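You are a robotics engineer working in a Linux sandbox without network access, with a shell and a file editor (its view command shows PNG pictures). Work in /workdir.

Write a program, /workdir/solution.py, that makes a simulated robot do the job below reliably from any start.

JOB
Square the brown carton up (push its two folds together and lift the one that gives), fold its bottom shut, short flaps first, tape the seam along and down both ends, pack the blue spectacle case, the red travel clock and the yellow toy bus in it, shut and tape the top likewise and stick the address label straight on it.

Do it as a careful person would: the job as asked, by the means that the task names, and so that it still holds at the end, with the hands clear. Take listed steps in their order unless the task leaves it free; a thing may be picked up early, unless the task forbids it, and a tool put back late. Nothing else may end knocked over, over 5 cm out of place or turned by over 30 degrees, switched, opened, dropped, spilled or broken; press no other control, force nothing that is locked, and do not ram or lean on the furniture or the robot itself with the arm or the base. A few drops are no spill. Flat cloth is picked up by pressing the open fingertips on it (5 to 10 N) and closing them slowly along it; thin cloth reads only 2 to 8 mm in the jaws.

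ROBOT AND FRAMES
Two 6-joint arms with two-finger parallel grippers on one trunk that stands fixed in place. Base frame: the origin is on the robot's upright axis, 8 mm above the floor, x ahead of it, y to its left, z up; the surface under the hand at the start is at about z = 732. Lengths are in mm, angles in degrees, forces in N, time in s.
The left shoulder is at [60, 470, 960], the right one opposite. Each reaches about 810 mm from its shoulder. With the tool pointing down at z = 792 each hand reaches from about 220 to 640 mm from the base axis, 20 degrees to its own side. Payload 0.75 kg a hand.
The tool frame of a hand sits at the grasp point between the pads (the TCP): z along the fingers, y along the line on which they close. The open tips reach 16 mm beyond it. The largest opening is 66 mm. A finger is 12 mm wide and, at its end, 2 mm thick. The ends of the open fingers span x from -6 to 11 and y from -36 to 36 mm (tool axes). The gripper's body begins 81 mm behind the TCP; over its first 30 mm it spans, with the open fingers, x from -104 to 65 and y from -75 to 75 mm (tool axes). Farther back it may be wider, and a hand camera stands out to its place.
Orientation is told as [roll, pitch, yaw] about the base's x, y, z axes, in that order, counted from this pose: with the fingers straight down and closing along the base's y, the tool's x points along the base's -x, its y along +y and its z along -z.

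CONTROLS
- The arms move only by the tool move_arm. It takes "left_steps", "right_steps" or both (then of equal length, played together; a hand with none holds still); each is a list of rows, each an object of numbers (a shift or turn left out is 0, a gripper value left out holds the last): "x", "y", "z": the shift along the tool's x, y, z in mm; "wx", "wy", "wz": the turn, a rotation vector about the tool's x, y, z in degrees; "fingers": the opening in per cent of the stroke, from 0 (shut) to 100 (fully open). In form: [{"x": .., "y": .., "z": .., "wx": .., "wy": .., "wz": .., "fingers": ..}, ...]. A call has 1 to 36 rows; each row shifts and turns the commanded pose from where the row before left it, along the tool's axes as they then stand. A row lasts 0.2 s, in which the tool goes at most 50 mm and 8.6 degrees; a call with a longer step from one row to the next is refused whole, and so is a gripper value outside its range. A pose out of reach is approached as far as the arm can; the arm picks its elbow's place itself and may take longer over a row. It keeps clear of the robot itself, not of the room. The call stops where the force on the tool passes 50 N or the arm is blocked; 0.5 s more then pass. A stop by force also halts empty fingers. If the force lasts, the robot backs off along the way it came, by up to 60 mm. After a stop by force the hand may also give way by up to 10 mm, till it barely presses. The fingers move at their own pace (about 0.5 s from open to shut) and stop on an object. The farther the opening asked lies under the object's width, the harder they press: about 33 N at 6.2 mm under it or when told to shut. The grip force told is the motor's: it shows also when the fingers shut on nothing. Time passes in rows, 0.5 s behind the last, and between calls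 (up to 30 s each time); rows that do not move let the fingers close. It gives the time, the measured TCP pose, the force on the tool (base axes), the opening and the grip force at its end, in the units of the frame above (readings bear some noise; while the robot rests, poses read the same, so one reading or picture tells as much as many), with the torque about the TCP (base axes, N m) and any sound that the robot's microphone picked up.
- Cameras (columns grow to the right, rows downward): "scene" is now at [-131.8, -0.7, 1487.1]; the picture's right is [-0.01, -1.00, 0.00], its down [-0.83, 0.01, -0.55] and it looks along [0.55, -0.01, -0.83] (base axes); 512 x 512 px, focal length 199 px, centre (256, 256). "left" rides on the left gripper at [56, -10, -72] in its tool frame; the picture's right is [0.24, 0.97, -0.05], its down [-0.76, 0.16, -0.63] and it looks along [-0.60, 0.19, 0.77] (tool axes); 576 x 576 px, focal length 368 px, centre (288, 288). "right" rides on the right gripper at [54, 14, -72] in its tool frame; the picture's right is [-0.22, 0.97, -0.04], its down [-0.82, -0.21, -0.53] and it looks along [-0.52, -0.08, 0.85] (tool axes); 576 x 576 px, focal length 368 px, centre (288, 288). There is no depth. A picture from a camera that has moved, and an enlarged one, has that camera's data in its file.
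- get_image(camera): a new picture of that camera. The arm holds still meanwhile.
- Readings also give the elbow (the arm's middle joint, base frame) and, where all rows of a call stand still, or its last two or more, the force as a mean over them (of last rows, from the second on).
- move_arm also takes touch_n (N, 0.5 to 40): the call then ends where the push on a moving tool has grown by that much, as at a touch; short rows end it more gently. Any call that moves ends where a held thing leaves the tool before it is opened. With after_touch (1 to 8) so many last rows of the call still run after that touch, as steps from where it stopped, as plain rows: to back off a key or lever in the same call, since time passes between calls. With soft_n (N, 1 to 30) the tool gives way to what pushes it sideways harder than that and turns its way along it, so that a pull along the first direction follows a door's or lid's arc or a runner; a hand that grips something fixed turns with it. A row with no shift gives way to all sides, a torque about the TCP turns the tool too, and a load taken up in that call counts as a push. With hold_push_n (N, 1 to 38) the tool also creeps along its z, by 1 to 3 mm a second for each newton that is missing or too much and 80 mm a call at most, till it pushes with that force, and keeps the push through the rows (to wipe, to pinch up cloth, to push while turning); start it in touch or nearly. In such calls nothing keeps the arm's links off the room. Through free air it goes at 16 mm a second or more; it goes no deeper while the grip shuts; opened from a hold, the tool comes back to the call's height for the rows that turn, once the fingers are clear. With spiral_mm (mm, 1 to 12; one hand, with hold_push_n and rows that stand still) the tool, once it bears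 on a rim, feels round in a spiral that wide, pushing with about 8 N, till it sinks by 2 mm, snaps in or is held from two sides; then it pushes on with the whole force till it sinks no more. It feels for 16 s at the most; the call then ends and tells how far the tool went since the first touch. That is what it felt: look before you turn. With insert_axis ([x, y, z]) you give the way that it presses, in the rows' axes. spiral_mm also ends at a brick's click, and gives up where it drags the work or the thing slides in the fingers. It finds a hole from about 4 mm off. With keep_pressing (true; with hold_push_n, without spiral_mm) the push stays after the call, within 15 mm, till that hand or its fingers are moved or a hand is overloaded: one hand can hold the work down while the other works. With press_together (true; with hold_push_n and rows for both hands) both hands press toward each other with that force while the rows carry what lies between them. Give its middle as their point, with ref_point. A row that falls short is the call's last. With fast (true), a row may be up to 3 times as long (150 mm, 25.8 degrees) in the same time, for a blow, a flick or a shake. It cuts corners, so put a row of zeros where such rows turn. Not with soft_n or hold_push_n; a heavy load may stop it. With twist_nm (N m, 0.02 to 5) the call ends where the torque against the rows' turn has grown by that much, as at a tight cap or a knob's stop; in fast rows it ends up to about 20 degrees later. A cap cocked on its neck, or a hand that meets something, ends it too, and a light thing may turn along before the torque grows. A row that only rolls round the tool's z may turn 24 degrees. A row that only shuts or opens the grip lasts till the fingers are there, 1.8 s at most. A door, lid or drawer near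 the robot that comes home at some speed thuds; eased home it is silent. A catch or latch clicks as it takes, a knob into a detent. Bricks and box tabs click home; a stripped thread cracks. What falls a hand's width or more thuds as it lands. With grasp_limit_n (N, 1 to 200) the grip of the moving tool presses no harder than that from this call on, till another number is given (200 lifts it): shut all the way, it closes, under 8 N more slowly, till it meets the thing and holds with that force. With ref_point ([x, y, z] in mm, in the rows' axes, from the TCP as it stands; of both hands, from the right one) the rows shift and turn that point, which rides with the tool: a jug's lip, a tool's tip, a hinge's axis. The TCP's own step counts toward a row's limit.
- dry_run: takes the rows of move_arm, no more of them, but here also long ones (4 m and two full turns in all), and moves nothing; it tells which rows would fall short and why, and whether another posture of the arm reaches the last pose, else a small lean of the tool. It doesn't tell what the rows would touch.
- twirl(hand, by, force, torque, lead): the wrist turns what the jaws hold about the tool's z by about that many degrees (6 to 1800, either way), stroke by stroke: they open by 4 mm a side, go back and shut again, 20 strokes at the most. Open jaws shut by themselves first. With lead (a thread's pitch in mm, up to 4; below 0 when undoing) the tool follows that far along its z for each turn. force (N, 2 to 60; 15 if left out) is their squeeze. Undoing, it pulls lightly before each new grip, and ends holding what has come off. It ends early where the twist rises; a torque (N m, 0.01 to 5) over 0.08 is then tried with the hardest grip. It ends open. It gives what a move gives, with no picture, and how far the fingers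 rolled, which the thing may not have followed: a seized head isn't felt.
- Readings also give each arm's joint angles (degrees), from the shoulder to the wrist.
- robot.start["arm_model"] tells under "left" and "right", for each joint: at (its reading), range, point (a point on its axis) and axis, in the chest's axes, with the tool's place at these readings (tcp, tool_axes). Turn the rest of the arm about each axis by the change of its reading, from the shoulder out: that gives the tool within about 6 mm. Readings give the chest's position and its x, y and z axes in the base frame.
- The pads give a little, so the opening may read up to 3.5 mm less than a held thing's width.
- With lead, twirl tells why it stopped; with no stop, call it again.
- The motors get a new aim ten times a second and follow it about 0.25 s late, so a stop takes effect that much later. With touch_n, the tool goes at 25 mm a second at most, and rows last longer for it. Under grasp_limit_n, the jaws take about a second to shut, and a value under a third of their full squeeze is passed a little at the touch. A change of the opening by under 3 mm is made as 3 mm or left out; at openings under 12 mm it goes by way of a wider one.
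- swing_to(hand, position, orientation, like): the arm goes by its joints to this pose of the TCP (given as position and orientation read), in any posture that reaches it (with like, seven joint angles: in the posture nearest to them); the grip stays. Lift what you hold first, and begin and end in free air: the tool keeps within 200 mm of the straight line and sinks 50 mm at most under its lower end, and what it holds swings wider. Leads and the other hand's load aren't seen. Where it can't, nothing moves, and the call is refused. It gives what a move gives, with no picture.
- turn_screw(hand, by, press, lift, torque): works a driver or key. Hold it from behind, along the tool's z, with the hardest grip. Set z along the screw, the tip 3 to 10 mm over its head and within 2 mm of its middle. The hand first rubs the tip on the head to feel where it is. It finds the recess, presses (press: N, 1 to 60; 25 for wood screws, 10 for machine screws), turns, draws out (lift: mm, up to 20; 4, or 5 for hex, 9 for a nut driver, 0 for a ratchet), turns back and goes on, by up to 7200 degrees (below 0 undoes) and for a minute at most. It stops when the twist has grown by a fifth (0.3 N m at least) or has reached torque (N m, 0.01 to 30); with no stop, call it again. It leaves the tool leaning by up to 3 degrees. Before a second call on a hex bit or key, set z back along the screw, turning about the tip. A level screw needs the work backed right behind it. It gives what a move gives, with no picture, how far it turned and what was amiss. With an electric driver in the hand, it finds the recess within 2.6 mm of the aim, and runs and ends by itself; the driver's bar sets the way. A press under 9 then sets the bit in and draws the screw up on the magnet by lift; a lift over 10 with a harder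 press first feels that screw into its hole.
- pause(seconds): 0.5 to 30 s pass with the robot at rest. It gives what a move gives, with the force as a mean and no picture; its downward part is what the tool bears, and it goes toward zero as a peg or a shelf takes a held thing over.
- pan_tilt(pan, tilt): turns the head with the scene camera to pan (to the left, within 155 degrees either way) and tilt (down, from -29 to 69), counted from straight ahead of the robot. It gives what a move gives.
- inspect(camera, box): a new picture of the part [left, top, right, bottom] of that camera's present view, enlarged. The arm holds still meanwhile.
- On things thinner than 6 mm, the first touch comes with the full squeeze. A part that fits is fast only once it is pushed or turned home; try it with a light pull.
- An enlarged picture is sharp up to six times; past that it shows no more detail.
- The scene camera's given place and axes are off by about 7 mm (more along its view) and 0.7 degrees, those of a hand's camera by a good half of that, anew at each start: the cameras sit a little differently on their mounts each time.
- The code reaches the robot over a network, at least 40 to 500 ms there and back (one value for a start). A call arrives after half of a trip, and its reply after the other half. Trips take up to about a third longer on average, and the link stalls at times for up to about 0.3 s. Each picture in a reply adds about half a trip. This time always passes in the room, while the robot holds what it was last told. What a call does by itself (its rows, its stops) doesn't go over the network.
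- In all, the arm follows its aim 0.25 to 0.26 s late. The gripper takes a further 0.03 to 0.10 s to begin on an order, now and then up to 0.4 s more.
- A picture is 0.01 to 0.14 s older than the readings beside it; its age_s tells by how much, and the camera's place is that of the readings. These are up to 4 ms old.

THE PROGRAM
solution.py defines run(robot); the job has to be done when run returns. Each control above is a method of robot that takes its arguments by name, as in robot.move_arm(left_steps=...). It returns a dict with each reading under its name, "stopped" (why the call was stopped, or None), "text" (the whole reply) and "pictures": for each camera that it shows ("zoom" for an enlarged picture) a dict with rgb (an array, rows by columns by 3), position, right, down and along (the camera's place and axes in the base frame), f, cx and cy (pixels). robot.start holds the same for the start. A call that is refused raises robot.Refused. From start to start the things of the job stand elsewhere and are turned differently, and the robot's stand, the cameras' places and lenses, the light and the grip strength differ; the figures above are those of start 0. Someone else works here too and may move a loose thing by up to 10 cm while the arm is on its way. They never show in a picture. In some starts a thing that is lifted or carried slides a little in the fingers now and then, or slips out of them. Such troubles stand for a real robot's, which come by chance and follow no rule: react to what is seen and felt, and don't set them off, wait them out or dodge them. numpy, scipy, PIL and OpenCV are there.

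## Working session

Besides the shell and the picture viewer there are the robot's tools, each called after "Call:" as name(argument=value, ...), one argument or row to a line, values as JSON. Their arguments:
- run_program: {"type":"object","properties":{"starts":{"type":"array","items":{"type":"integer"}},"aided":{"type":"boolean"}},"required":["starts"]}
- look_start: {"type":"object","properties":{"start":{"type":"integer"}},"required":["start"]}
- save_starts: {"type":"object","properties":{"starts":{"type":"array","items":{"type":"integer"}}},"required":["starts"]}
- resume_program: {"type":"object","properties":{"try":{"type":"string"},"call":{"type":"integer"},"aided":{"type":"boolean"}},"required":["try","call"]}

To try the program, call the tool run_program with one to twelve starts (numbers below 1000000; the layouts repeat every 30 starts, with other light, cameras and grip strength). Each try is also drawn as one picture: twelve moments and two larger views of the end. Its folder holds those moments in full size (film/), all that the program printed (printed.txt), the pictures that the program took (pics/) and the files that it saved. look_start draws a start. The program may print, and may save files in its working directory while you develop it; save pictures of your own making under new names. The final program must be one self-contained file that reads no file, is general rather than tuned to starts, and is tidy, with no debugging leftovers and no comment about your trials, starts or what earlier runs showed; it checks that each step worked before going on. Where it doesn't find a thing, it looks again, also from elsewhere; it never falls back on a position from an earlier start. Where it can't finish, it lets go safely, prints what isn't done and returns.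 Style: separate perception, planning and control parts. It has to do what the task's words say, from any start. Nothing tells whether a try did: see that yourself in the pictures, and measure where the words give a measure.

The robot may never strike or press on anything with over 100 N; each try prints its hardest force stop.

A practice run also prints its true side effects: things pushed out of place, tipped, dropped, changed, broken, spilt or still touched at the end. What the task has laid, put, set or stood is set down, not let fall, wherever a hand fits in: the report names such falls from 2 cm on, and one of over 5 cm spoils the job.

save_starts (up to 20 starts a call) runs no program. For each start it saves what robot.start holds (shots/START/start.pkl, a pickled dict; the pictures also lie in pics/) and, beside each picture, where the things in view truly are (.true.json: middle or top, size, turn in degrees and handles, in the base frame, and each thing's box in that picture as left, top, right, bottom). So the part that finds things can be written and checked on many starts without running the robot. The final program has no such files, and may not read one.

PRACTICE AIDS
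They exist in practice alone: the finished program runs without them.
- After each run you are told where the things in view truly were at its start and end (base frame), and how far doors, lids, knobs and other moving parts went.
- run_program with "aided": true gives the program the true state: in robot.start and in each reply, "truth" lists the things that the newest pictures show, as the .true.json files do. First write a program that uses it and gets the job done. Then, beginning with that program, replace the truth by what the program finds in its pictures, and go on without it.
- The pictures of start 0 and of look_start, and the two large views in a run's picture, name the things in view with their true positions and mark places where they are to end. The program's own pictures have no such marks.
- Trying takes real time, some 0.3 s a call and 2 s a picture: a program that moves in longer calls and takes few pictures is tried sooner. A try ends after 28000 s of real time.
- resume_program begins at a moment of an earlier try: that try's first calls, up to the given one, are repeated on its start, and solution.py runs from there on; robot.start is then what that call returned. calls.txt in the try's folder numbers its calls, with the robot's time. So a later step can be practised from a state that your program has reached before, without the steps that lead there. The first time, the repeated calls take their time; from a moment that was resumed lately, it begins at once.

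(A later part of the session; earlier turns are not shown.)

```bash
cd /workdir && cat > tmp/e.py <<'E'
import sys; sys.path.insert(0,'/workdir/dev')
from sub import *
sub('q_',"if self.scene.carton.corner < 78:","if self.scene.carton.corner < 70:")
sub('k_',"""    then = scene.imagined(site._replace(flaps=vec(SPREAD, 0, SPREAD, 0)))
    return [thing.kind for thing in scene.lying(ITEMS)
            if not plan_item_grasp(then, thing) and (plan_item_grasp(scene, thing) or plan_pull(scene, thing))]
""","""    then = while_packing(scene, site)
    return [thing.kind for thing in scene.lying(ITEMS) if not plan_item_grasp(then, thing)
            and (plan_aside(scene, thing, then) if plan_item_grasp(scene, thing) else plan_pull(scene, thing))]
""")
sub('k_',"""def hemmed_in(""","""def while_packing(scene, site):
    return scene.imagined(site._replace(flaps=vec(SPREAD, 0, SPREAD, 0)))


def hemmed_in(""")
sub('i_','''def plan_aside(scene, thing):
    """A grasp for the left hand, and a free place for the item well away from the work."""''','''def plan_aside(scene, thing, then=None):
    """A grasp for the left hand, and a place for the item that is away from the work and free, also in a later scene."""''')
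sub('i_',"""    room = room_for_item(scene, thing)

    def slacks(moved):
        yield from resting_slacks(scene, moved, 25)
        yield room.slack(from_above(moved.pose @ grasp.option))
        yield max(room.slack(from_above(alike.pose @ item_grasp(thing, 25))) for alike in moved.turns())
""","""    room, later = room_for_item(scene, thing), room_for_item(then or scene, thing)

    def slacks(moved):
        yield from resting_slacks(scene, moved, 25)
        yield room.slack(from_above(moved.pose @ grasp.option))
        yield max(later.slack(from_above(alike.pose @ item_grasp(thing, 25))) for alike in moved.turns())
""")
sub('n_','''    def put_aside(self, kind):
        """Bring an item to a free place on the left, within easy reach."""
        thing = self.find(kind)
        plan = plan_aside(self.scene, thing)
''','''    def put_aside(self, kind, site=None):
        """Bring an item to a free place on the left, within easy reach also once the carton is at a site."""
        thing = self.find(kind)
        plan = site and plan_aside(self.scene, thing, while_packing(self.scene, site)) or plan_aside(self.scene, thing)
''')
sub('n_',"""            self.put_aside(in_the_way[0])
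        raise Cramped('there is no room to work on the table')""","""            self.put_aside(in_the_way[0], place)
        return best_of(options, least(functools.partial(slacks, boxes=self.scene.boxes()))).needed""")
E
python3 tmp/e.py; bash dev/s.sh 091_start17 shut_bottom | cut -c1-150 | grep -v "^fits" | head -120
```

```text
## 091_start17
== shut_bottom done #131 t=321
#132 t=321 view look<look_for [330,-152,871] -45 90
found tape gun ([416,-481,779],42,np.float64(1.15))
#134 t=334 view is_gone<straddle [330,-152,871] -45 90
there 0.43 1355
#135 straddle R [403,-524,770] sf[1,3,0] F[0,0,1] w54
#136 grasp R [404,-524,769] sf[0,3,1] F[-2,-1,0] w22
#137 take_gun R [403,-522,819] sf[1,1,1] F[0,0,-5] w22
#141 t=353 view look_at_gun [330,-152,871] -45 90
gun [8.6,0.8,3.4,0,7.5,-1.2] 1.07
#143 t=362 view [330,-152,871] -45 90
  carton q=0.30 len=2553 [329,-153,872] yaw -45 corner 87 [43,90,51,92]
#146 hold_down L [350,-68,928] sf[0,-4,-1] F[-1,1,13] w63
#147 draw_tape R [518,-218,1044] sf[-1,1,0] F[4,1,-4] w22
#148 !! move_arm  ['heard: rip']
#148 press_roller R [507,-207,1060] sf[4,-5,1] F[2,-3,-6] w23
sunk 8.5 [6,-6,0]
#149 press_roller R [502,-202,1060] sf[3,-4,1] F[5,-4,-6] w23
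sunk 7 [11,-11,0]
#150 press_roller R [498,-198,1060] sf[2,-3,1] F[4,-4,-6] w24
sunk 6.1 [15,-15,0]
#151 !! move_arm  ['heard: rip']
#151 press_roller R [495,-196,1090] sf[0,-1,-1] F[4,-5,-7] w24
sunk 1 [16,-16,0]
#152 !! move_arm  ['heard: rip,rip,rip']
#152 press_roller R [443,-147,1117] sf[-3,6,0] F[1,0,8] w22
sunk -3.8 [16,-16,-1]
#153 !! move_arm  ['heard: rip,rip']
#153 press_roller R [408,-112,1117] sf[-2,5,4] F[1,-1,4] w22
sunk -0.1 [16,-16,0]
#154 draw_tape L [352,-73,959] sf[-2,0,-3] F[0,-1,0] w66
#156 hold_down L [397,-53,925] sf[7,-3,1] F[4,0,16] w0
#157 !! move_arm  ['heard: rip,rip']
#157 press_roller R [345,-48,1118] sf[-5,7,-1] F[0,-3,6] w22
sunk -5.8 [16,-15,-1]
#158 !! move_arm  ['heard: rip,rip,rip']
#158 press_roller R [275,24,1103] sf[-5,6,1] F[0,-3,5] w22
sunk -3.2 [15,-15,2]
#159 !! move_arm  ['heard: rip']
#159 press_roller R [224,86,1012] sf[-20,9,0] F[-2,4,-3] w22
sunk 22.1 [-3,3,-3]
#160 !! move_arm  ['heard: rip']
#160 press_roller R [233,71,1025] sf[-13,8,0] F[-5,6,-2] w25
sunk 17.3 [-15,15,-13]
#161 !! move_arm  ['heard: snap,rip,snap']
#161 press_roller R [239,63,1050] sf[-6,4,-16] F[-10,7,8] w27
sunk 11.3 [-23,23,-20]
#162 !! move_arm  ['heard: rip,snap']
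#162 press_roller R [235,64,1046] sf[6,-6,-31] F[-11,11,14] w27
sunk -3.1 [-21,20,-18]
PRINT Once more,since the roller has left its way.
#163 back_off R [239,59,1014] sf[2,-1,1] F[-1,0,-3] w26
#164 withdraw R [240,58,1062] sf[1,1,-2] F[0,0,-5] w26
#165 back_off L [398,-55,925] sf[5,0,1] F[-3,4,1] w0
#166 withdraw L [399,-56,970] sf[4,1,-3] F[0,0,-1] w0
#168 t=433 view [331,-156,871] -45 90
  carton q=0.29 len=796 [326,-155,872] yaw -45 corner 87 [90,90,90,90]
#170 t=443 view look_at_gun [335,-160,871] -45 90
gun [13.2,0.8,4.8,0.9,13.5,-8.8] 1.03
#172 t=451 view [335,-160,871] -45 90
  carton q=0.36 len=1049 [333,-161,872] yaw -44.9 corner 87 [90,90,90,90]
#174 hold_down L [343,-72,927] sf[4,-3,-1] F[0,3,14] w66
#175 draw_tape R [515,-219,1046] sf[0,1,1] F[4,2,-4] w23
#176 press_roller R [505,-204,1063] sf[4,-8,1] F[3,-2,-6] w22
sunk 10.9 [8,-8,0]
#177 !! move_arm  ['heard: rip']
#177 press_roller R [496,-197,1062] sf[6,-8,2] F[4,-4,-6] w23
sunk 13.8 [17,-18,0]
#178 press_roller R [490,-192,1061] sf[2,-3,2] F[5,-4,-5] w24
sunk 4.8 [21,-21,0]
#179 !! move_arm  ['heard: rip']
#179 press_roller R [487,-190,1091] sf[1,-2,1] F[5,-4,-6] w24
sunk 1.2 [22,-22,1]
#180 !! move_arm  ['heard: rip,rip,rip']
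#180 press_roller R [438,-144,1126] sf[-5,8,-7] F[2,-1,9] w22
sunk -10.5 [22,-21,-6]
#181 !! move_arm  ['heard: rip,rip']
#181 press_roller R [402,-109,1125] sf[-3,7,5] F[0,-2,3] w22
sunk 0.3 [22,-21,-5]
#182 draw_tape L [345,-75,959] sf[2,0,-3] F[0,-1,-1] w66
#184 hold_down L [400,-51,925] sf[1,-7,1] F[0,3,17] w0
#185 !! move_arm  ['heard: rip,rip,rip']
#185 press_roller R [335,-40,1119] sf[-4,6,3] F[-1,-3,4] w22
sunk -1.5 [22,-22,0]
#186 !! move_arm  ['heard: rip,rip,rip']
#186 press_roller R [263,32,1099] sf[-2,3,5] F[0,-4,1] w22
sunk 0.1 [21,-21,9]
#187 press_roller R [215,92,1009] sf[-18,8,-5] F[-3,9,-4] w22
sunk 18.3 [4,-4,9]
#188 !! move_arm  ['heard: rip']
#188 press_roller R [224,79,1021] sf[-13,7,-7] F[-6,8,-3] w24
sunk 14.5 [-7,6,0]
#189 !! move_arm  ['heard: rip']
#189 press_roller R [229,71,1027] sf[-8,5,-4] F[-6,9,-2] w26
sunk 9.5 [-13,13,-5]
#190 press_roller R [230,66,1004] sf[-2,3,-1] F[-6,6,-2] w26
sunk 3.1 [-16,15,-7]
#191 press_roller R [234,63,1005] sf[-4,4,0] F[-6,6,-2] w28
sunk 5.7 [-20,19,-11]
#192 !! move_arm  ['heard: snap']
#192 press_roller R [238,58,1009] sf[-4,5,-1] F[-7,7,-1] w29
sunk 6.4 [-24,24,-14]
#193 draw_tape R [555,-259,1117] sf[-2,3,0] F[-2,-1,-6] w24
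#194 draw_tape L [402,-55,959] sf[-2,-3,-3] F[1,0,-1] w0
#196 set_down R [405,-522,781] sf[-1,2,0] F[0,-1,-1] w23
#197 set_down R [404,-522,776] sf[0,1,0] F[-1,0,0] w23
#198 set_down R [404,-522,770] sf[0,1,1] F[-2,0,0] w22
#199 set_down R [405,-522,765] sf[-1,2,1] F[-1,1,-1] w22
#200 release R [405,-524,763] sf[-1,4,3] F[1,0,0] w22
#201 release R [406,-524,763] sf[-2,4,3] F[0,0,0] w54
#202 lay_gun R [402,-523,837] sf[2,3,3] F[0,0,-1] w54
#205 t=554 view look<look_for [341,-166,871] -41 90
found tape gun ([431,-474,779],38,np.float64(1.17))
#206 t=554 view [341,-166,871] -41 90
  carton q=0.37 len=1253 [338,-166,872] yaw -41.3 corner 86.8 [90,90,90,90]
#207 t=554 view seam_is_taped<check_tape [341,-166,871] -41 90
tape [53,79,105]
tape [117,123,127]
#209 hand view
```

```bash
cd /workdir && cat src/o_gun.py
```

```text
# ======================================================================================
# The job
# ======================================================================================

class GunHandling(Worker):
    """Taking the tape gun in the right hand, and putting it back."""

    gun_home, gun_is_out = None, False      # where the gun belongs, and whether it has been taken from there
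    gun_taken = gun_seat = None             # the tool's pose in the gun's frame: as taken, and as last seen or felt

    def gun_is_home(self):
        gun, home = self.scene.things[GUN], self.gun_home
        return home and norm(gun.middle - home.middle) < 28 and gun.pose.gap(home.pose)[1] < 16

    def take_gun(self, grasp):
        gun = self.scene.things[GUN]
        self.straddle('right', GUN, gun_way(gun, grasp)[0], gun.kind.handle_width + 28)
        self.grasp('right', GUN, gun_load(grasp), gun.kind.handle_width)
        if not (self.gun_is_out or self.gun_is_home()):
            self.gun_home = gun
        self.gun_is_out, self.gun_taken, self.gun_seat = True, grasp, grasp
        self.shift({'right': 50 * UP}, step=20)
        self.check_hold('right')

    def lay_gun(self, goal):
        tool, *away = gun_way(goal, self.gun_taken)
        self.travel('right', tool.shifted(50 * UP))
        self.set_down('right', tool, 11)
        self.release('right', min(self.arms['right'].width + 32, WIDEST))
        self.scene.things[GUN] = goal
        self.rig.move(step=15, right=away)

    def move_gun(self, plan):
        """Lay the gun elsewhere by a plan. If there is none, slide it to where it can be grasped."""
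        if plan:
            grasp, goal = plan.option
            self.take_gun(grasp)
            return self.lay_gun(goal)
        pull = plan_gun_pull(self.scene, self.scene.things[GUN])
        if not pull:
            raise Trouble('the tape gun is out of reach')
        moved, way = pull.option
        self.drag({'right': way})
        self.scene.things[GUN] = moved

    def find_gun(self):
        """Find the gun. If it has fallen on another side than its plate, turn it back by one side."""
        self.park('left')
        scene, gun = self.scene, self.find(GUN)
        if gun.kind is GUN:
            return gun
        way = plan_toppling(scene, gun).option
        if way:
            self.travel('right', way[0], 0)
            self.rig.move(step=8, touch_n=15, right=way)
            scene.things[GUN] = toppled(gun)
        else:
            kind = GUN_TIPPED if gun.kind is GUN_ON_FACE else gun.kind
            self.move_gun(plan_gun_rest(scene, carrying_grasps(scene, gun), kind,
                                        lambda moved: plan_toppling(scene, moved).slack))
        raise Mishap('the tape gun had to be turned over')

    @persistent
    def lay_gun_aside(self, spot):
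        """Have the gun lie well away from a spot, till it is needed."""
        def slack(gun):
            return Blocks(gun.boxes()).gaps(spot[None]).min() / 50 - 2.8

        gun = self.find_gun()
        if not self.gun_is_out or slack(gun) < -0.4:
            self.move_gun(plan_gun_rest(self.scene, carrying_grasps(self.scene, gun), GUN, slack))
            self.find_gun()

    @persistent
    def wield_gun(self):
        """Hold the gun upright beside the carton and see how it sits in the jaws."""
        arm, scene = self.arms['right'], self.scene
        if 'right' not in self.held:
            gun = self.find_gun()
            plan = plan_gun_grasp(scene, gun)
            if not plan:
                grasps = carrying_grasps(scene, gun)
                self.move_gun(plan_gun_rest(scene, grasps, GUN, lambda moved: gun_slack(scene, moved, gun_grasp()))
                              or plan_gun_rest(scene, grasps))
                raise Mishap('the tape gun had to be laid ready')
            self.take_gun(plan.option)
            self.pass_halt()
        self.travel('right', BESIDE_RIGHT_END.goal(scene.carton, self.gun_seat).pose)
        gun = self.from_elsewhere(lambda: scene.look_at_gun(arm.pose @ gun_grasp().inverse()))
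        if gun:
            self.gun_seat = gun.inverse() @ arm.pose
            arm.load = gun_load(self.gun_seat)
        if not gun or taping_slack(scene.carton, scene.boxes(), self.gun_seat) <= 0:
            self.put_gun_down()
            raise Mishap('the tape gun has turned in the jaws')

    def pass_halt(self):
        halt = plan_gun_halt(self.scene, self.gun_seat)
        if halt:
            self.travel('right', halt.option)

    def put_gun_down(self):
        if 'right' in self.held:
            grasps = [self.gun_taken]
            plan = plan_gun_move(self.scene, grasps, self.gun_home) or plan_gun_rest(self.scene, grasps)
            if not plan:
                raise Trouble('there is no place for the tape gun')
            self.pass_halt()
            self.lay_gun(plan.option[1])

    @persistent
    def put_gun_back(self):
        self.put_gun_down()
        scene, gun = self.scene, self.find_gun()
        if not self.gun_is_home():
            grasps, homing = (carrying_grasps(scene, each) for each in (gun, self.gun_home))
            self.move_gun(plan_gun_move(scene, grasps, self.gun_home)
                          or plan_gun_rest(scene, grasps, GUN, lambda moved: plan_gun_move(scene, homing, moved).slack)
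                          or plan_gun_rest(scene, grasps))
            raise Mishap('the tape gun was not at its place')
        self.gun_is_out = False
```

```bash
cd /workdir && cat > dev/sunk.py <<'E'
import glob,re,sys
for f in sorted(sum([glob.glob(f'/workdir/runs/{g}/log.txt') for g in sys.argv[1:]],[])):
    cur=None; out=[]; w=''
    for l in open(f):
        if l.startswith('gun ['): cur=['g%.0f/%.0f/%.0f'%tuple(eval(l[4:l.index(']')+1])[i] for i in (0,2,4))]; out.append(cur)
        if 'press_roller' in l and not l.startswith(' '): w=int(l.split(' w')[-1]); fz=re.findall(r'F\[(.*?)\]',l)[0]
        if l.startswith('sunk') and cur is not None: cur.append('%.0f'%float(l.split()[1])+(f'w{w}' if w>24 else ''))
        if 'hold_down' in l and cur is not None and cur[-1]!='|' and len(cur)>1: cur.append('|')
        if 'PRINT' in l and cur is not None and ('roller' in l or 'tape' in l): cur.append('!'+l.split()[-1])
    for c in out: print(f.split('/')[-2],*c)
E
python3 dev/sunk.py '084*' '091*'; bash dev/s.sh 091_start17 shut_top | grep -E "PRINT|found" | cut -c1-120 | tail -12; grep -n "GUN_GRIP\|ROLLER" src/e_things.py; sed -n '/^GUN_PARTS\|^def gun_parts\|^ROLLER/,+16p' src/e_things.py | head -40
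```

```text
084_start0 g6/0/14 -2 -0 -1 0 | -0 0 6 8 2 0 0
084_start11 g0/2/0 2 0 -3 -0 | 0 0 1 1
084_start21 g-1/0/6 3 2 -3 -1 | -2 -1 5 8 1 -0 !place.
084_start22 g-1/0/2 6 6 4 1 -9 -0 | -3 -3 12 10 5 0
084_start26 g4/6/12 11 8 2 -0 -8 -1 | -5 -1 11 11 6 1 3
084_start3 g1/0/7 2 3 -1 -1 | -2 -2 14 11 5w26 -0w26 1w26
084_start3 g7/-2/16 0 0 3 -0 | -2 -2 12 7 3 -0
084_start6 g6/-1/7 2 1 -1 -0 | -0 0 8 9 1 -0
091_start1 g4/0/2 4 6 4 -0 -6 -0 | -2 -2 13 12 4 0
091_start10 g7/3/11 6 8 1 0 -4 -0 | -3 -3 17 11 1 0
091_start13 g4/0/0 0 0 -1 -0 | -0 -0 7 8 6 -0 1
091_start13 g2/-0/0 1 0 0 -0 | 1 1 4 6 2 -0
091_start14 g4/-0/0 3 1 -2 -0 | 1 1 8 8 3 1
091_start14 g7/1/0 2 1 2 -0 | 2 2 4 7 2 1
091_start16 g7/0/2 4 6 5 0 -2 0 | -0 -1 11 11 6 1 3
091_start17 g9/3/8 8 7 6 1 -4 -0 | -6 -3 22 17w25 11w27 -3w27 !way.
091_start17 g13/5/14 11 14 5 1 -10 0 | -2 0 18 14 10w26 3w26 6w28 6w29 !end.
091_start17 g7/6/12 8 7 3 1 -6 -0 | -4 -1 22 14 10w26 1w26 6w27 !way.
091_start17 g17/6/12 21 17 13 !way.
091_start17 g22/7/11 -0 1 6w25 5w26 7 11 10 -1 3 | 16 !way.
091_start17 g21/12/9 14 9 8 1w25 6w25 5w26 !way.
091_start17 g26/8/4 2 1 2 0 | -3 -2 30 26 !way.
091_start17 g26/15/6 20 13 15 !way.
091_start17 g-9/1/24 -1 28 34 !way.
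091_start17 g-11/6/30
091_start17 g-11/6/30
091_start17 g18/7/-3
091_start17 g-14/0/21 !jaws.
091_start17 g4/5/9
091_start17 g4/5/9 8 6 6w25 1w25 -8 0 | -5 -3 23 16 14w27 !way.
091_start17 g15/5/13 16 16 8 0 -10 0 | -4 1 19 14 8w25 1w25 9w28 6w28
091_start17 g7/6/12 9 8 2 1 0 -0 | -6 -4 19 16 9w26 -2w26 !way.
091_start17 g12/7/12 19 16 11 !way.
091_start17 g11/10/0 15 11 9w25 2w26 6w26 !way.
091_start17 g11/12/-22 !jaws.
091_start17 g3/7/4 10 13 6w25 1w25 -7 -0 | -6 -2 24 20 10w26 0w26 5w27 3w28 !way.
091_start17 g16/9/10 15 17 9 !way.
091_start17 g17/9/-3 15 12 6w25 1w25 -4 -0 | -7 -0 26 24 19w26 !way.
091_start17 g21/10/0 22 15 8 !way.
091_start17 g23/10/1 20 12 6w25 1w25 -11 -0 1 | -7 11 19 !way.
091_start17 g21/18/-21 !jaws.
091_start17 g6/4/12 9 6 2 1 -2 0 2 | -5 1 1 18 18w25 !way.
091_start17 g8/6/13 16 14 10 1 !way.
091_start17 g13/4/14 7 6 2w25 1w25 -2 0 2 | -5 1 14 15 5 !way.
091_start17 g14/5/5 11 11 8w25 0w25 -6 0 | -6 11 19 !way')
091_start2 g6/-3/3 4 7 2 0 -1 -0 | -5 -3 20 14 9w25 -0w25 !way.
091_start2 g5/-1/3 10 11 4 -0 -10 -0 | -2 -0 18 13 7w25 0w25 4w26
091_start2 g2/-2/2 9 11 7 1 -7 -1 | -4 -3 17 13 8 2w25
091_start4 g5/0/1 0 0 -0 0 | -1 -1 10 8 7 1
091_start4 g-1/2/0 2 0 -3 -0 | 0 0 7 9 3 3
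091_start7 g2/1/9 10 10 4 0 -11 -0 | -3 -2 13 12 2 0
091_start7 g-3/2/8 10 9 4 0 -12 -0 | -3 -1 10 9 2 0 !place.
found tape gun ([428,-469,779],39,np.float64(1.17))
PRINT Once more,since the roller has left its way.
PRINT Once more,since the roller has left its way.
PRINT Once more,since the roller has left its way.
PRINT Once more,since the roller has left its way.
PRINT Once more,since the roller has left its way.
PRINT Once more,since the tape gun has turned in the jaws.
found tape gun ([441,-466,779],39,np.float64(1.15))
PRINT Once more,since the roller has left its way.
PRINT Once more,since the roller has left its way.
PRINT Once more,since the roller has left its way.
PRINT FAILED tape_top #974 Trouble('the roller has left its way')
49:ROLLER, ROLLER_RADIUS = vec(292, -27, 31), 13.0
50:HUB, GUN_GRIP = vec(184, 29, 55), vec(105, 0, 29)
58:            drum(*ROLLER[:2], 12.2, 8, 55), rounded_block((0, -13, 11), (127, 13, 47), 6)]
62:            return [drum(*HUB[:2], 37.5, z), drum(*HUB[:2], 53.5, z), drum(*ROLLER[:2], 12.5, z)]
78:        facing = unit(self.rest.local(eye) - GUN_GRIP)[2]
82:GUNS = GUN, GUN_ON_FACE, GUN_ON_ROLL, GUN_ON_ROLLER = Gun(0, 0), Gun(3, 177), Gun(22, -90), Gun(5, 90)
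ROLLER, ROLLER_RADIUS = vec(292, -27, 31), 13.0
HUB, GUN_GRIP = vec(184, 29, 55), vec(105, 0, 29)


class Gun(Kind):
    """The tape gun as it rests on one of its sides. In its own frame x runs from the handle to the roller."""

    PLATE = np.array([(111, 40, 0), (113, -15, 0), (291, -33, 0), (297, -24, 0), (216, 43, 0)], float)
    BODY = [drum(*HUB[:2], 53.2, 6, 55), np.array([(231, 55, 8), (231, 55, 55), (281, -33, 8), (281, -33, 55)], float),
            drum(*ROLLER[:2], 12.2, 8, 55), rounded_block((0, -13, 11), (127, 13, 47), 6)]

    def __init__(self, slope, roll):
        def faces(z):
            return [drum(*HUB[:2], 37.5, z), drum(*HUB[:2], 53.5, z), drum(*ROLLER[:2], 12.5, z)]

        def look(nearest, **spots):
            return ('tape gun', [self.rest.at(solid) for solid in nearest + self.BODY],
```

```bash
cd /workdir
cd dev; cat > t1.py <<'E'
from cp import *
K=Kinematics('right')
for nm,site in (('bottom',(385,-105,745,-44)),('top',(385,-105,745,-44)),('top',(350,-130,745,-44)),('top',(410,-130,745,-44)),('top',(350,-70,745,-35))):
    c=Carton.standing(upright(*site),90.*(nm=='top'),90)
    print(nm,site)
    for tr in [Track(END,-56,90,p) for p in (6,20,30,40,50)]+[Track(-END,-58,-90,p) for p in (-52,-60,-68,-76)]:
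        g=tr.goal(c,gun_grasp()); q=K.inverse(g.pose); r=Room('right',[ROBOT_PLATE,ARM_BASES[1],Box(upright(0,0,745,0),vec(-2e3,-2e3,-500),vec(2e3,2e3,0))],26,gun_load(gun_grasp()))
        print('  ',tr.normal,tr.pitch,f0(q),round(K.margin(q)),f0(r.gaps(q)))
E
OMP_NUM_THREADS=1 python3 t1.py
```

```text
bottom (385, -105, 745, -44)
   90 6 [20, 4, 103, 46, 34, -53] 26 [274, 283, 102]
   90 20 [11, 12, 97, 59, 47, -59] 39 [273, 276, 99]
   90 30 [6, 19, 92, 65, 55, -59] 47 [273, 268, 98]
   90 40 [2, 27, 87, 69, 63, -57] 55 [272, 257, 98]
   90 50 [-1, 35, 82, 73, 70, -55] 56 [273, 243, 78]
   -90 -52 [94, 34, 77, -72, 73, 48] 53 [98, 246, 96]
   -90 -60 [96, 40, 72, -75, 78, 44] 48 [89, 231, 96]
   -90 -68 [97, 47, 67, -79, 82, 40] 43 [63, 212, 97]
   -90 -76 [99, 54, 62, -82, 86, 36] 32 [31, 194, 98]
top (385, -105, 745, -44)
   90 6 [20, 9, 110, 64, 27, -73] 19 [275, 253, 35]
   90 20 [11, 18, 103, 70, 42, -73] 34 [273, 251, 33]
   90 30 [6, 25, 97, 72, 51, -71] 43 [272, 247, 32]
   90 40 [2, 33, 91, 74, 60, -68] 52 [271, 239, 31]
   90 50 [-1, 41, 84, 77, 67, -64] 57 [271, 228, 11]
   -90 -52 [94, 39, 80, -75, 70, 57] 56 [53, 232, 29]
   -90 -60 [96, 47, 74, -77, 76, 53] 47 [27, 217, 30]
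   -90 -68 [97, 54, 67, -80, 81, 48] 32 [-4, 197, 31]
   -90 -76 [99, 62, 60, -83, 85, 42] 17 [-15, 177, 32]
top (350, -130, 745, -44)
   90 6 [18, 3, 119, 68, 27, -80] 19 [240, 235, 35]
   90 20 [8, 11, 112, 72, 43, -79] 35 [238, 238, 33]
   90 30 [3, 19, 107, 74, 53, -77] 45 [237, 238, 32]
   90 40 [-1, 27, 101, 75, 61, -73] 53 [236, 234, 31]
   90 50 [-4, 36, 94, 77, 69, -70] 57 [236, 227, 11]
   -90 -52 [98, 36, 87, -74, 73, 61] 53 [27, 236, 29]
   -90 -60 [100, 43, 81, -76, 79, 57] 47 [17, 224, 30]
   -90 -68 [102, 51, 74, -78, 84, 52] 39 [-4, 209, 31]
   -90 -76 [103, 58, 68, -81, 88, 47] 24 [-15, 189, 32]
top (410, -130, 745, -44)
   90 6 [15, 12, 106, 63, 31, -75] 23 [300, 256, 35]
   90 20 [7, 21, 97, 67, 46, -72] 38 [298, 255, 33]
   90 30 [2, 29, 91, 69, 55, -69] 47 [297, 249, 32]
   90 40 [-1, 37, 83, 71, 63, -65] 55 [296, 238, 31]
   90 50 [-4, 46, 75, 74, 71, -60] 49 [291, 220, 11]
   -90 -52 [91, 35, 89, -78, 67, 60] 59 [57, 237, 29]
   -90 -60 [93, 42, 83, -80, 73, 57] 53 [27, 226, 30]
   -90 -68 [95, 49, 77, -82, 78, 53] 42 [-4, 212, 31]
   -90 -76 [96, 56, 71, -85, 83, 48] 27 [-15, 194, 32]
top (350, -70, 745, -35)
   90 6 [26, 12, 106, 62, 30, -74] 22 [253, 262, 35]
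   90 20 [17, 21, 97, 67, 45, -72] 37 [251, 257, 33]
   90 30 [13, 29, 91, 70, 54, -69] 46 [250, 249, 32]
   90 40 [9, 37, 83, 72, 62, -65] 54 [250, 237, 31]
   90 50 [6, 45, 76, 74, 70, -60] 49 [250, 220, 11]
   -90 -52 [100, 37, 86, -77, 68, 59] 58 [18, 236, 29]
   -90 -60 [102, 44, 80, -79, 73, 55] 53 [7, 223, 30]
   -90 -68 [104, 51, 74, -82, 78, 51] 38 [-5, 209, 31]
   -90 -76 [105, 58, 68, -84, 83, 46] 24 [-15, 190, 32]
```

```bash
cd /workdir; for r in 055 062 066 067 069 070 071 077; do f=$(ls -d runs/${r}_* | head -1); echo $f $(grep -h "^ONTO_RIGHT_END\|^UP_AND_OVER" $f/solution.py | cut -c1-110); done
```

```text
runs/055_start29 UP_AND_OVER = [[Track(END, -56, 90, 6), Track(END, -30, 90, 6)], [Track(END, -30, 90, 6), Track(END, -8, 90, 6
runs/062_start29 UP_AND_OVER = [[Track(END, -56, 90, 6), Track(END, -30, 90, 6)], [Track(END, -30, 90, 6), Track(END, -8, 90, 6
runs/066_start29 UP_AND_OVER = [[Track(END, -56, 90, 6), Track(END, -30, 90, 6)], [Track(END, -30, 90, 6), Track(END, -8, 90, 6
runs/067_start29 UP_AND_OVER = [[Track(END, -56, 90, 6), Track(END, -30, 90, 6)], [Track(END, -30, 90, 6), Track(END, -8, 90, 6
runs/069_start1 UP_AND_OVER = [[Track(END, -56, 90, 6), Track(END, -39, 90, 6)], [Track(END, -39, 90, 6), Track(END, -8, 90, 6
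runs/070_start18 UP_AND_OVER = [[Track(END, -56, 90, 6), Track(END, -39, 90, 6)], [Track(END, -39, 90, 6), Track(END, -8, 90, 6
runs/071_start0 UP_AND_OVER = [[Track(END, -56, 90, 6), Track(END, -39, 90, 6)], [Track(END, -39, 90, 6), Track(END, -8, 90, 6
runs/077_start0 ONTO_RIGHT_END = [Track(END, -56, 90, 6, off) for off in (30, 8)] UP_AND_OVER = [[Track(END, -56, 90, 6), Track(END, -39, 90, 6)],
```

```bash
cd /workdir && cat > dev/sunk.py <<'E'
"""sunk.py [-1] RUNS: per taping sunk(force)sounds"""
import glob,re,sys,math
first='-1' in sys.argv
for f in sorted(sum([glob.glob(f'/workdir/runs/{g}/log.txt') for g in sys.argv[1:]],[])):
    cur=None; out=[]; w=''; snd=''; fresh=False; yaw=-44
    for l in open(f):
        if 'take_gun' in l: fresh=True
        if 'carton q=' in l and 'yaw' in l: yaw=float(l.split('yaw ')[1].split()[0])
        if l.startswith('gun ['):
            cur=['g%.0f/%.0f/%.0f'%tuple(eval(l[4:l.index(']')+1])[i] for i in (0,4,5))]
            if fresh or not first: out.append(cur)
            fresh=False
        if 'heard' in l: snd=''.join(x[0] for x in re.findall(r'rip|snap',l))
        if 'press_roller' in l and l.startswith('#'):
            w=int(l.split(' w')[-1]); F=eval(re.findall(r'F(\[.*?\])',l)[0]); fx=F[0]*math.cos(math.radians(yaw))+F[1]*math.sin(math.radians(yaw))
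        if l.startswith('sunk') and cur is not None: cur.append('%.0f'%float(l.split()[1])+(f'({abs(fx):.0f})' if F[2]<1 else '')+snd+(f'w{w}' if w>24 else '')); snd=''
        if 'cut_tape' in l and l.startswith('#'): cur.append('c'+snd); snd=''
        if 'hold_down' in l and cur is not None and cur[-1]!='|' and len(cur)>1: cur.append('|')
        if 'PRINT' in l and cur is not None and ('roller' in l or 'tape' in l): cur.append('!'+l.split()[-1])
    for c in out: print(f.split('/')[-2],*c)
E
python3 dev/sunk.py -1 '084*' '091*' | sed 's/_start/_/'
```

```text
084_0 g6/14/-1 -2(6)r -0(7)r -1rr 0rr | -0rrr 0rrr 6(8)rrr 8(9)r 2(11)rr 0(8) 0(9) cs
084_11 g0/0/-2 2(6)r 0(6)r -3rr -0rr | 0rrr 0rrr 1(8)rrr 1(9)r cs
084_21 g-1/6/1 3(6)r 2(7)r -3rr -1r | -2rrr -1rrr 5(6)rr 8(8)r 1(10) -0(7)r cs !place.
084_22 g-1/2/0 6(6)r 6(6) 4(7) 1(6)r -9rr -0rr | -3rr -3rrrr 12(6)r 10(8) 5(9) 0(8)r cs
084_26 g4/12/-1 11(5) 8(7) 2(8) -0(7)r -8rrr -1r | -5rrr -1rr 11(5)r 11(5)rr 6(7)rr 1(6) 3(8) cs
084_3 g1/7/-2 2(5)r 3(6)r -1rr -1r | -2rrr -2rrr 14(9)rrr 11(11)rr 5(10)rsw26 -0(9)w26 1w26 c c
084_3 g7/16/-1 0(6)rr 0(6)r 3rr -0r | -2rrr -2rrr 12(6)rrr 7(9) 3(10)rr -0(9)sr cs
084_6 g6/7/-2 2(5)r 1(5)r -1rr -0r | -0rr 0rrr 8(7)rr 9(9)r 1(9)r -0(9)r cs
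091_1 g4/2/-2 4(7)r 6(8) 4(7) -0(6)r -6rr -0r | -2r -2rrr 13(6)rr 12(8)r 4(9) 0(8)r cs
091_10 g7/11/-4 6(6)r 8(5) 1(7) 0(6)r -4rrr -0rr | -3rrr -3rrr 17(5)r 11(9)rr 1(11) 0(9)r cs
091_13 g4/0/0 0(6)r 0(6)r -1rr -0rr | -0rrr -0rrr 7(6)rr 8(8)r 6(9)r -0(8) 1(11) cs
091_13 g2/0/-1 1(6)rsr 0(6)r 0rr -0rr | 1rrr 1rrr 4(8)rr 6(10)rr 2(11) -0(8)rsr cs
091_14 g4/0/-1 3(6)r 1(6)r -2rr -0rr | 1rrr 1rrr 8(8)rr 8(9) 3(10) 1(9)r cs
091_14 g7/0/-2 2(5)rr 1(6)r 2rr -0rr | 2rrr 2rrr 4(7)rr 7(9) 2(11) 1(11)rsr cs
091_16 g7/2/-3 4(5)r 6(7)r 5(7) 0(6)r -2rr 0r | -0rrr -1rrr 11(6)rr 11(8)rr 6(8)rr 1(8) 3(9) cs
091_17 g9/8/-1 8(4)r 7(6) 6(6) 1(6)r -4rrr -0rr | -6rr -3rrr 22(4)r 17(8)rw25 11srsw27 -3rsw27 !way.
091_17 g7/12/-2 8(6)r 7(6) 3(8) 1(6)r -6rrr -0r | -4rrr -1rrr 22(3) 14(6)rr 10rsrsw26 1(8)w26 6(11)w27 !way.
091_17 g4/9/-4
091_17 g7/12/-1 9(3)rsr 8(6)srsr 2(7)srsr 1(6)r 0rrr -0rr | -6rr -4rrr 19(7) 16(6)r 9srsrsw26 -2w26 !way.
091_17 g3/4/-3 10(5)rsr 13(6)srsr 6(7)srsrw25 1(6)rw25 -7rrr -0r | -6rrr -2rr 24(1) 20(5)r 10rsw26 0(8)w26 5(11)w27 3(12)w28 !way.
091_17 g6/12/-2 9(4)rsr 6(7)srsr 2(8)srsr 1(6)r -2rr 0 2 | -5s 1 1(1) 18(2) 18(1)w25 !way.
091_2 g6/3/2 4(5)r 7(6)r 2(8) 0(4)r -1rrr -0r | -5rrr -3rr 20(6)rr 14(6)rr 9rsw25 -0w25 !way.
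091_2 g2/2/-2 9(4)rsr 11(4)srsr 7(6)srsr 1(5)r -7rrr -1r | -4rrr -3rrr 17(4) 13(6)rr 8(8)rr 2(8)srw25 cs
091_4 g5/1/0 0(6)r 0(6)r -0rr 0rr | -1rrr -1rrr 10(6)rr 8(8) 7(9) 1(7)r cs
091_4 g-1/0/-2 2(5)rsr 0(5)r -3rr -0rr | 0rrr 0rrr 7(3)rrr 9(9)r 3(8) 3(6)rsr crs
091_7 g2/9/-3 10(6)r 10(6) 4(6) 0(6)r -11rrr -0rr | -3rr -2rr 13(5)rr 12(7) 2(9)r 0(7)r cs
091_7 g-3/8/-4 10(4)rsr 9(6)sr 4(7)r 0(7)sr -12rr -0rr | -3rr -1rr 10(4)rr 9(7) 2(9)r 0(7)rsr cs !place.
```

```bash
cd /workdir && cat > tmp/e.py <<'E'
import sys; sys.path.insert(0,'/workdir/dev')
from sub import *
sub('j_',"""        return (gun.at(ROLLER) - self.gun(carton).at(ROLLER)) @ self.inward(carton) - self.GIVE
""","""        return (gun.at(ROLLER) - self.gun(carton).at(ROLLER)) @ self.inward(carton) - self.GIVE

    def felt(self, carton, gun):
        \"\"\"That pose put right. At an end wall, the gun has most likely turned in the jaws.\"\"\"
        if self.normal:
            lever = gun.R @ np.cross(UP, ROLLER - GUN_GRIP) @ self.inward(carton)
            turn = -0.7 * np.degrees(self.sunk(carton, gun) / lever)
            gun = gun @ upright(*GUN_GRIP, turn) @ upright(*-GUN_GRIP, 0)
        return gun.shifted(-self.sunk(carton, gun) * self.inward(carton))
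""")
sub('r_',"""        sunk = tracks[-1].sunk(carton, gun)
        felt = gun.shifted(-sunk * (inward + 0.6 * UP * (tracks[-1].normal < 0)))
""","""        sunk, felt = tracks[-1].sunk(carton, gun), tracks[-1].felt(carton, gun)
""")
sub('r_',"""                for _ in range(2):
                    if self.press_roller(stretch[-2:], 1.2) < 4:
""","""                for _ in range(2):
                    if self.press_roller(stretch[-2:], 1.1) < (14 if stretch[-1].normal else 4):
""")
sub('o_',"""        if not gun or taping_slack(scene.carton, scene.boxes(), self.gun_seat) <= 0:
""","""        slid = self.gun_seat.gap(self.gun_taken)[0]
        if not gun or slid > (12 if was_held else 22) or taping_slack(scene.carton, scene.boxes(), self.gun_seat) <= 0:
""")
sub('o_',"""        arm, scene = self.arms['right'], self.scene
        if 'right' not in self.held:
""","""        arm, scene, was_held = self.arms['right'], self.scene, 'right' in self.held
        if not was_held:
""")
E
python3 tmp/e.py; cat src/y_main.py; python3 build.py tape_bottom 091_start17 shut_bottom 091_start2 shut_bottom 091_start17 shut_top
```

```text
class Job(Labelling):
    """The steps of the job in their order."""

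    STEPS = [('get_ready', 'finding the things'),
             ('square_up', 'squaring the carton up'),
             ('stand_up', 'standing it up'),
             ('shut_bottom', 'folding its bottom shut'),
             ('tape_bottom', 'taping the bottom'),
             ('turn_over', 'turning it over'),
             ('spread_flaps', 'spreading its top flaps'),
             ('pack', 'packing the spectacle case, the toy bus and the travel clock'),
             ('shut_top', 'folding the top shut'),
             ('tape_top', 'taping the top'),
             ('stick_label', 'sticking the address label on')]

    shut_top = shut_bottom = Folding.fold_shut
    tape_top = tape_bottom = Taping.tape_seam

    def lower_loads(self):
        for side in list(self.held):
            arm = self.arms[side]
            self.rig.move(step=5, touch_n=8, **{side: arm.aim.shifted((self.scene.table - arm.tip[2]) * UP)})
            self.release(side, min(arm.width + 12, WIDEST))
            self.withdraw(side, 80)

    def let_go(self):
        """Put down what the hands hold and take them clear, as far as that can be done."""
        parking = [functools.partial(self.park, side) for side in SIDES]
        for action in [self.back_off, self.put_gun_down, self.lower_loads, self.back_off, *parking]:
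            with contextlib.suppress(Trouble, self.rig.robot.Refused):
                action()


def run(robot):
    job = Job(robot)
    for done, (step, _) in enumerate(Job.STEPS):
        try:
            getattr(job, step)()
        except (Trouble, robot.Refused) as trouble:
            if done:
                job.let_go()
            print(f'Stopped, since {trouble}. Not done: ' + '; '.join(text for _, text in Job.STEPS[done:]) + '.')
            return
    print('The parcel is packed, taped and labelled.')
/workdir/runs/091_start17 ['#131']
/workdir/runs/091_start2 ['#169']
/workdir/runs/091_start17 ['#647']
```

Call:
resume_program(
  try="091_start17",
  call=131,
  aided=true,
)

```text
start 17: the program ran to its end; ended at 465 s after 50 calls; force stops 0; side effects: none; picture: runs/097_start17/film.png
truly, at the start (base frame, mm): brown carton middle [393.0, -90.0, 751.0], turned -99.0 degrees; blue spectacle case middle [341.0, 110.0, 768.0], turned -87.0 degrees; brown carton inside top [349.0, -83.0, 823.0], turned -99.0 degrees; red travel clock middle [490.0, 281.0, 763.0], turned -161.0 degrees; yellow toy bus middle [320.0, 336.0, 768.0], turned -118.0 degrees; address label middle [551.0, 56.0, 824.0], turned -58.0 degrees; brown carton left bottom flap middle [316.0, -43.0, 757.0], turned to 0.0 degrees (shut 90.0, open 0.0); brown carton front bottom flap middle [307.0, -77.0, 751.0], turned to 0.0 degrees (shut 90.0, open 0.0); brown carton back bottom flap middle [287.0, -215.0, 760.0], turned to 0.0 degrees (shut 90.0, open 0.0); brown carton left wall middle [398.0, -55.0, 757.0], turned to 2.0 degrees (shut 90.0, open 0.0); brown carton back wall middle [372.0, -228.0, 760.0], turned to 178.0 degrees (shut 90.0,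 open 0.0); label feeder middle [573.0, 69.0, 787.0], turned -58.0 degrees; brown carton left top flap middle [479.0, -67.0, 757.0], turned to 0.0 degrees (shut 90.0, open 0.0); brown carton front top flap middle [478.0, -102.0, 751.0], turned to 0.0 degrees (shut 90.0, open 0.0); brown carton back top flap middle [457.0, -241.0, 760.0], turned to 0.0 degrees (shut 90.0, open 0.0)
truly, at the end (base frame, mm): brown carton middle [326.0, -148.0, 871.0], turned -45.0 degrees; blue spectacle case middle [341.0, 110.0, 768.0], turned -87.0 degrees; brown carton inside top [377.0, -98.0, 915.0], turned -45.0 degrees; red travel clock middle [490.0, 281.0, 763.0], turned -161.0 degrees; yellow toy bus middle [320.0, 336.0, 768.0], turned -118.0 degrees; address label middle [551.0, 56.0, 824.0], turned -58.0 degrees; brown carton right wall middle [454.0, -175.0, 871.0], turned to 88.2 degrees (shut 90.0, open 0.0); brown carton right bottom flap middle [429.0, -149.0, 918.0], turned to 90.0 degrees (shut 90.0, open 0.0); brown carton right top flap middle [454.0, -175.0, 788.0], turned to 0.0 degrees (shut 90.0, open 0.0); brown carton back bottom flap middle [405.0, -75.0, 921.0], turned to 90.3 degrees (shut 90.0, open 0.0); brown carton front bottom flap middle [351.0, -123.0, 921.0], turned to 90.3 degrees (shut 90.0, open 0.0); brown carton back wall middle [430.0, -50.0, 871.0], turned to 91.8 degrees (shut 90.0, open 0.0); brown carton left bottom flap middle [327.0, -49.0, 918.0], turned to 90.0 degrees (shut 90.0, open 0.0); brown carton back top flap middle [431.0, -50.0, 784.0], turned to -0.1 degrees (shut 90.0, open 0.0); brown carton front top flap middle [327.0, -148.0, 784.0], turned to 1.4 degrees (shut 90.0, open 0.0); parcel leaflet middle [760.0, -280.0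, 882.0], turned -96.0 degrees
truly, parts that move: brown carton left bottom flap turns from 90 (shut) to 0 (open) degrees: 0 at the start, 0 to 158.7 on the way, 90 at the end; brown carton front bottom flap turns from 90 (shut) to 0 (open) degrees: 0 at the start, 0 to 90.3 on the way, 90.3 at the end; brown carton back bottom flap turns from 90 (shut) to 0 (open) degrees: 0 at the start, -16.3 to 90.4 on the way, 90.3 at the end; brown carton left wall turns from 90 (shut) to 0 (open) degrees: 2 at the start, 2 to 135 on the way, 88.2 at the end; brown carton back wall turns from 90 (shut) to 0 (open) degrees: 178 at the start, 45 to 178 on the way, 91.8 at the end; brown carton left top flap turns from 90 (shut) to 0 (open) degrees: 0 at the start, 0 to 0 on the way, -0 at the end; brown carton front top flap turns from 90 (shut) to 0 (open) degrees: 0 at the start, -1 to 1.8 on the way, 1.4 at the end; brown carton back top flap turns from 90 (shut) to 0 (open) degrees: 0 at the start, -0.3 to 2.3 on the way, -0.1 at the end
```

Call:
resume_program(
  try="091_start2",
  call=169,
  aided=true,
)

```text
start 2: the program ran to its end; ended at 575 s after 43 calls; force stops 0; side effects: none; picture: runs/098_start2/film.png
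truly, at the start (base frame, mm): brown carton middle [417.0, -183.0, 732.0], turned -78.0 degrees; blue spectacle case middle [318.0, 267.0, 749.0], turned 62.0 degrees; brown carton inside top [374.0, -192.0, 804.0], turned -78.0 degrees; red travel clock middle [546.0, 268.0, 744.0], turned 137.0 degrees; yellow toy bus middle [423.0, 77.0, 749.0], turned -21.0 degrees; address label middle [584.0, 51.0, 806.0], turned -57.0 degrees; brown carton left bottom flap middle [329.0, -166.0, 739.0], turned to 0.0 degrees (shut 90.0, open 0.0); brown carton left wall middle [410.0, -149.0, 739.0], turned to 2.0 degrees (shut 90.0, open 0.0); brown carton front bottom flap middle [333.0, -201.0, 732.0], turned to 0.0 degrees (shut 90.0, open 0.0); brown carton left top flap middle [491.0, -131.0, 739.0], turned to 0.0 degrees (shut 90.0, open 0.0); brown carton front top flap middle [502.0, -165.0, 732.0], turned to 0.0 degrees (shut 90.0, open 0.0); brown carton back bottom flap middle [362.0, -338.0, 741.0], turned to 0.0 degrees (shut 90.0, open 0.0); brown carton back wall middle [446.0, -320.0, 741.0], turned to 178.0 degrees (shut 90.0, open 0.0); brown carton back top flap middle [531.0, -302.0, 741.0], turned to 0.0 degrees (shut 90.0, open 0.0); label feeder middle [606.0, 65.0, 768.0], turned -57.0 degrees
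truly, at the end (base frame, mm): brown carton middle [354.0, -140.0, 852.0], turned -38.0 degrees; blue spectacle case middle [318.0, 267.0, 749.0], turned 62.0 degrees; brown carton inside top [398.0, -83.0, 897.0], turned -38.0 degrees; red travel clock middle [546.0, 268.0, 744.0], turned 137.0 degrees; yellow toy bus middle [433.0, 306.0, 749.0], turned -71.0 degrees; address label middle [584.0, 51.0, 806.0], turned -57.0 degrees; brown carton right bottom flap middle [458.0, -128.0, 899.0], turned to 90.1 degrees (shut 90.0, open 0.0); brown carton right wall middle [485.0, -151.0, 852.0], turned to 87.4 degrees (shut 90.0, open 0.0); brown carton back bottom flap middle [425.0, -59.0, 903.0], turned to 90.3 degrees (shut 90.0, open 0.0); brown carton front bottom flap middle [376.0, -112.0, 903.0], turned to 90.3 degrees (shut 90.0, open 0.0); brown carton right top flap middle [485.0, -151.0, 770.0], turned to -0.0 degrees (shut 90.0, open 0.0); brown carton back wall middle [447.0, -31.0, 852.0], turned to 92.6 degrees (shut 90.0, open 0.0); brown carton left bottom flap middle [344.0, -42.0, 899.0], turned to 90.1 degrees (shut 90.0, open 0.0); brown carton back top flap middle [448.0, -31.0, 766.0], turned to -0.1 degrees (shut 90.0, open 0.0); brown carton front top flap middle [354.0, -139.0, 766.0], turned to 1.0 degrees (shut 90.0, open 0.0); parcel leaflet middle [765.0, -232.0, 863.0], turned -83.0 degrees
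truly, parts that move: brown carton left bottom flap turns from 90 (shut) to 0 (open) degrees: 0 at the start, 0 to 162.8 on the way, 90.1 at the end; brown carton left wall turns from 90 (shut) to 0 (open) degrees: 2 at the start, 2 to 135 on the way, 87.4 at the end; brown carton front bottom flap turns from 90 (shut) to 0 (open) degrees: 0 at the start, 0 to 90.5 on the way, 90.3 at the end; brown carton left top flap turns from 90 (shut) to 0 (open) degrees: 0 at the start, 0 to 0 on the way, 0 at the end; brown carton front top flap turns from 90 (shut) to 0 (open) degrees: 0 at the start, -1.4 to 3.5 on the way, 1 at the end; brown carton back bottom flap turns from 90 (shut) to 0 (open) degrees: 0 at the start, -15.5 to 90.6 on the way, 90.3 at the end; brown carton back wall turns from 90 (shut) to 0 (open) degrees: 178 at the start, 45 to 178 on the way, 92.6 at the end; brown carton back top flap turns from 90 (shut) to 0 (open) degrees: 0 at the start, -1.7 to 1.2 on the way, -0.1 at the end
```

```bash
cd /workdir && python3 dev/sunk.py '097*' '098*'; grep -h -E "^tape|PRINT" runs/09[78]*/log.txt | tr '\n' ' '
```

```text
097_start17 g8/9/-1 8(5)r 7(5) 2(5)r 1rrr -0r | -4rrr -4rrr 22(4) 14(7)rw25 4(7)w26 4(9)w27 cs
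098_start2 g4/3/-0 7(4)r 9(5) 1(6)r 0rrr -0rr | -4rrr -3rr 19(5)rr 11(7)rr 2(8) 2(8)r cs
tape [50, 75, 98] tape [116, 120, 124] tape [77, 87, 93] tape [118, 174, 201] tape [119, 125, 131] tape [96, 109, 163] 
```

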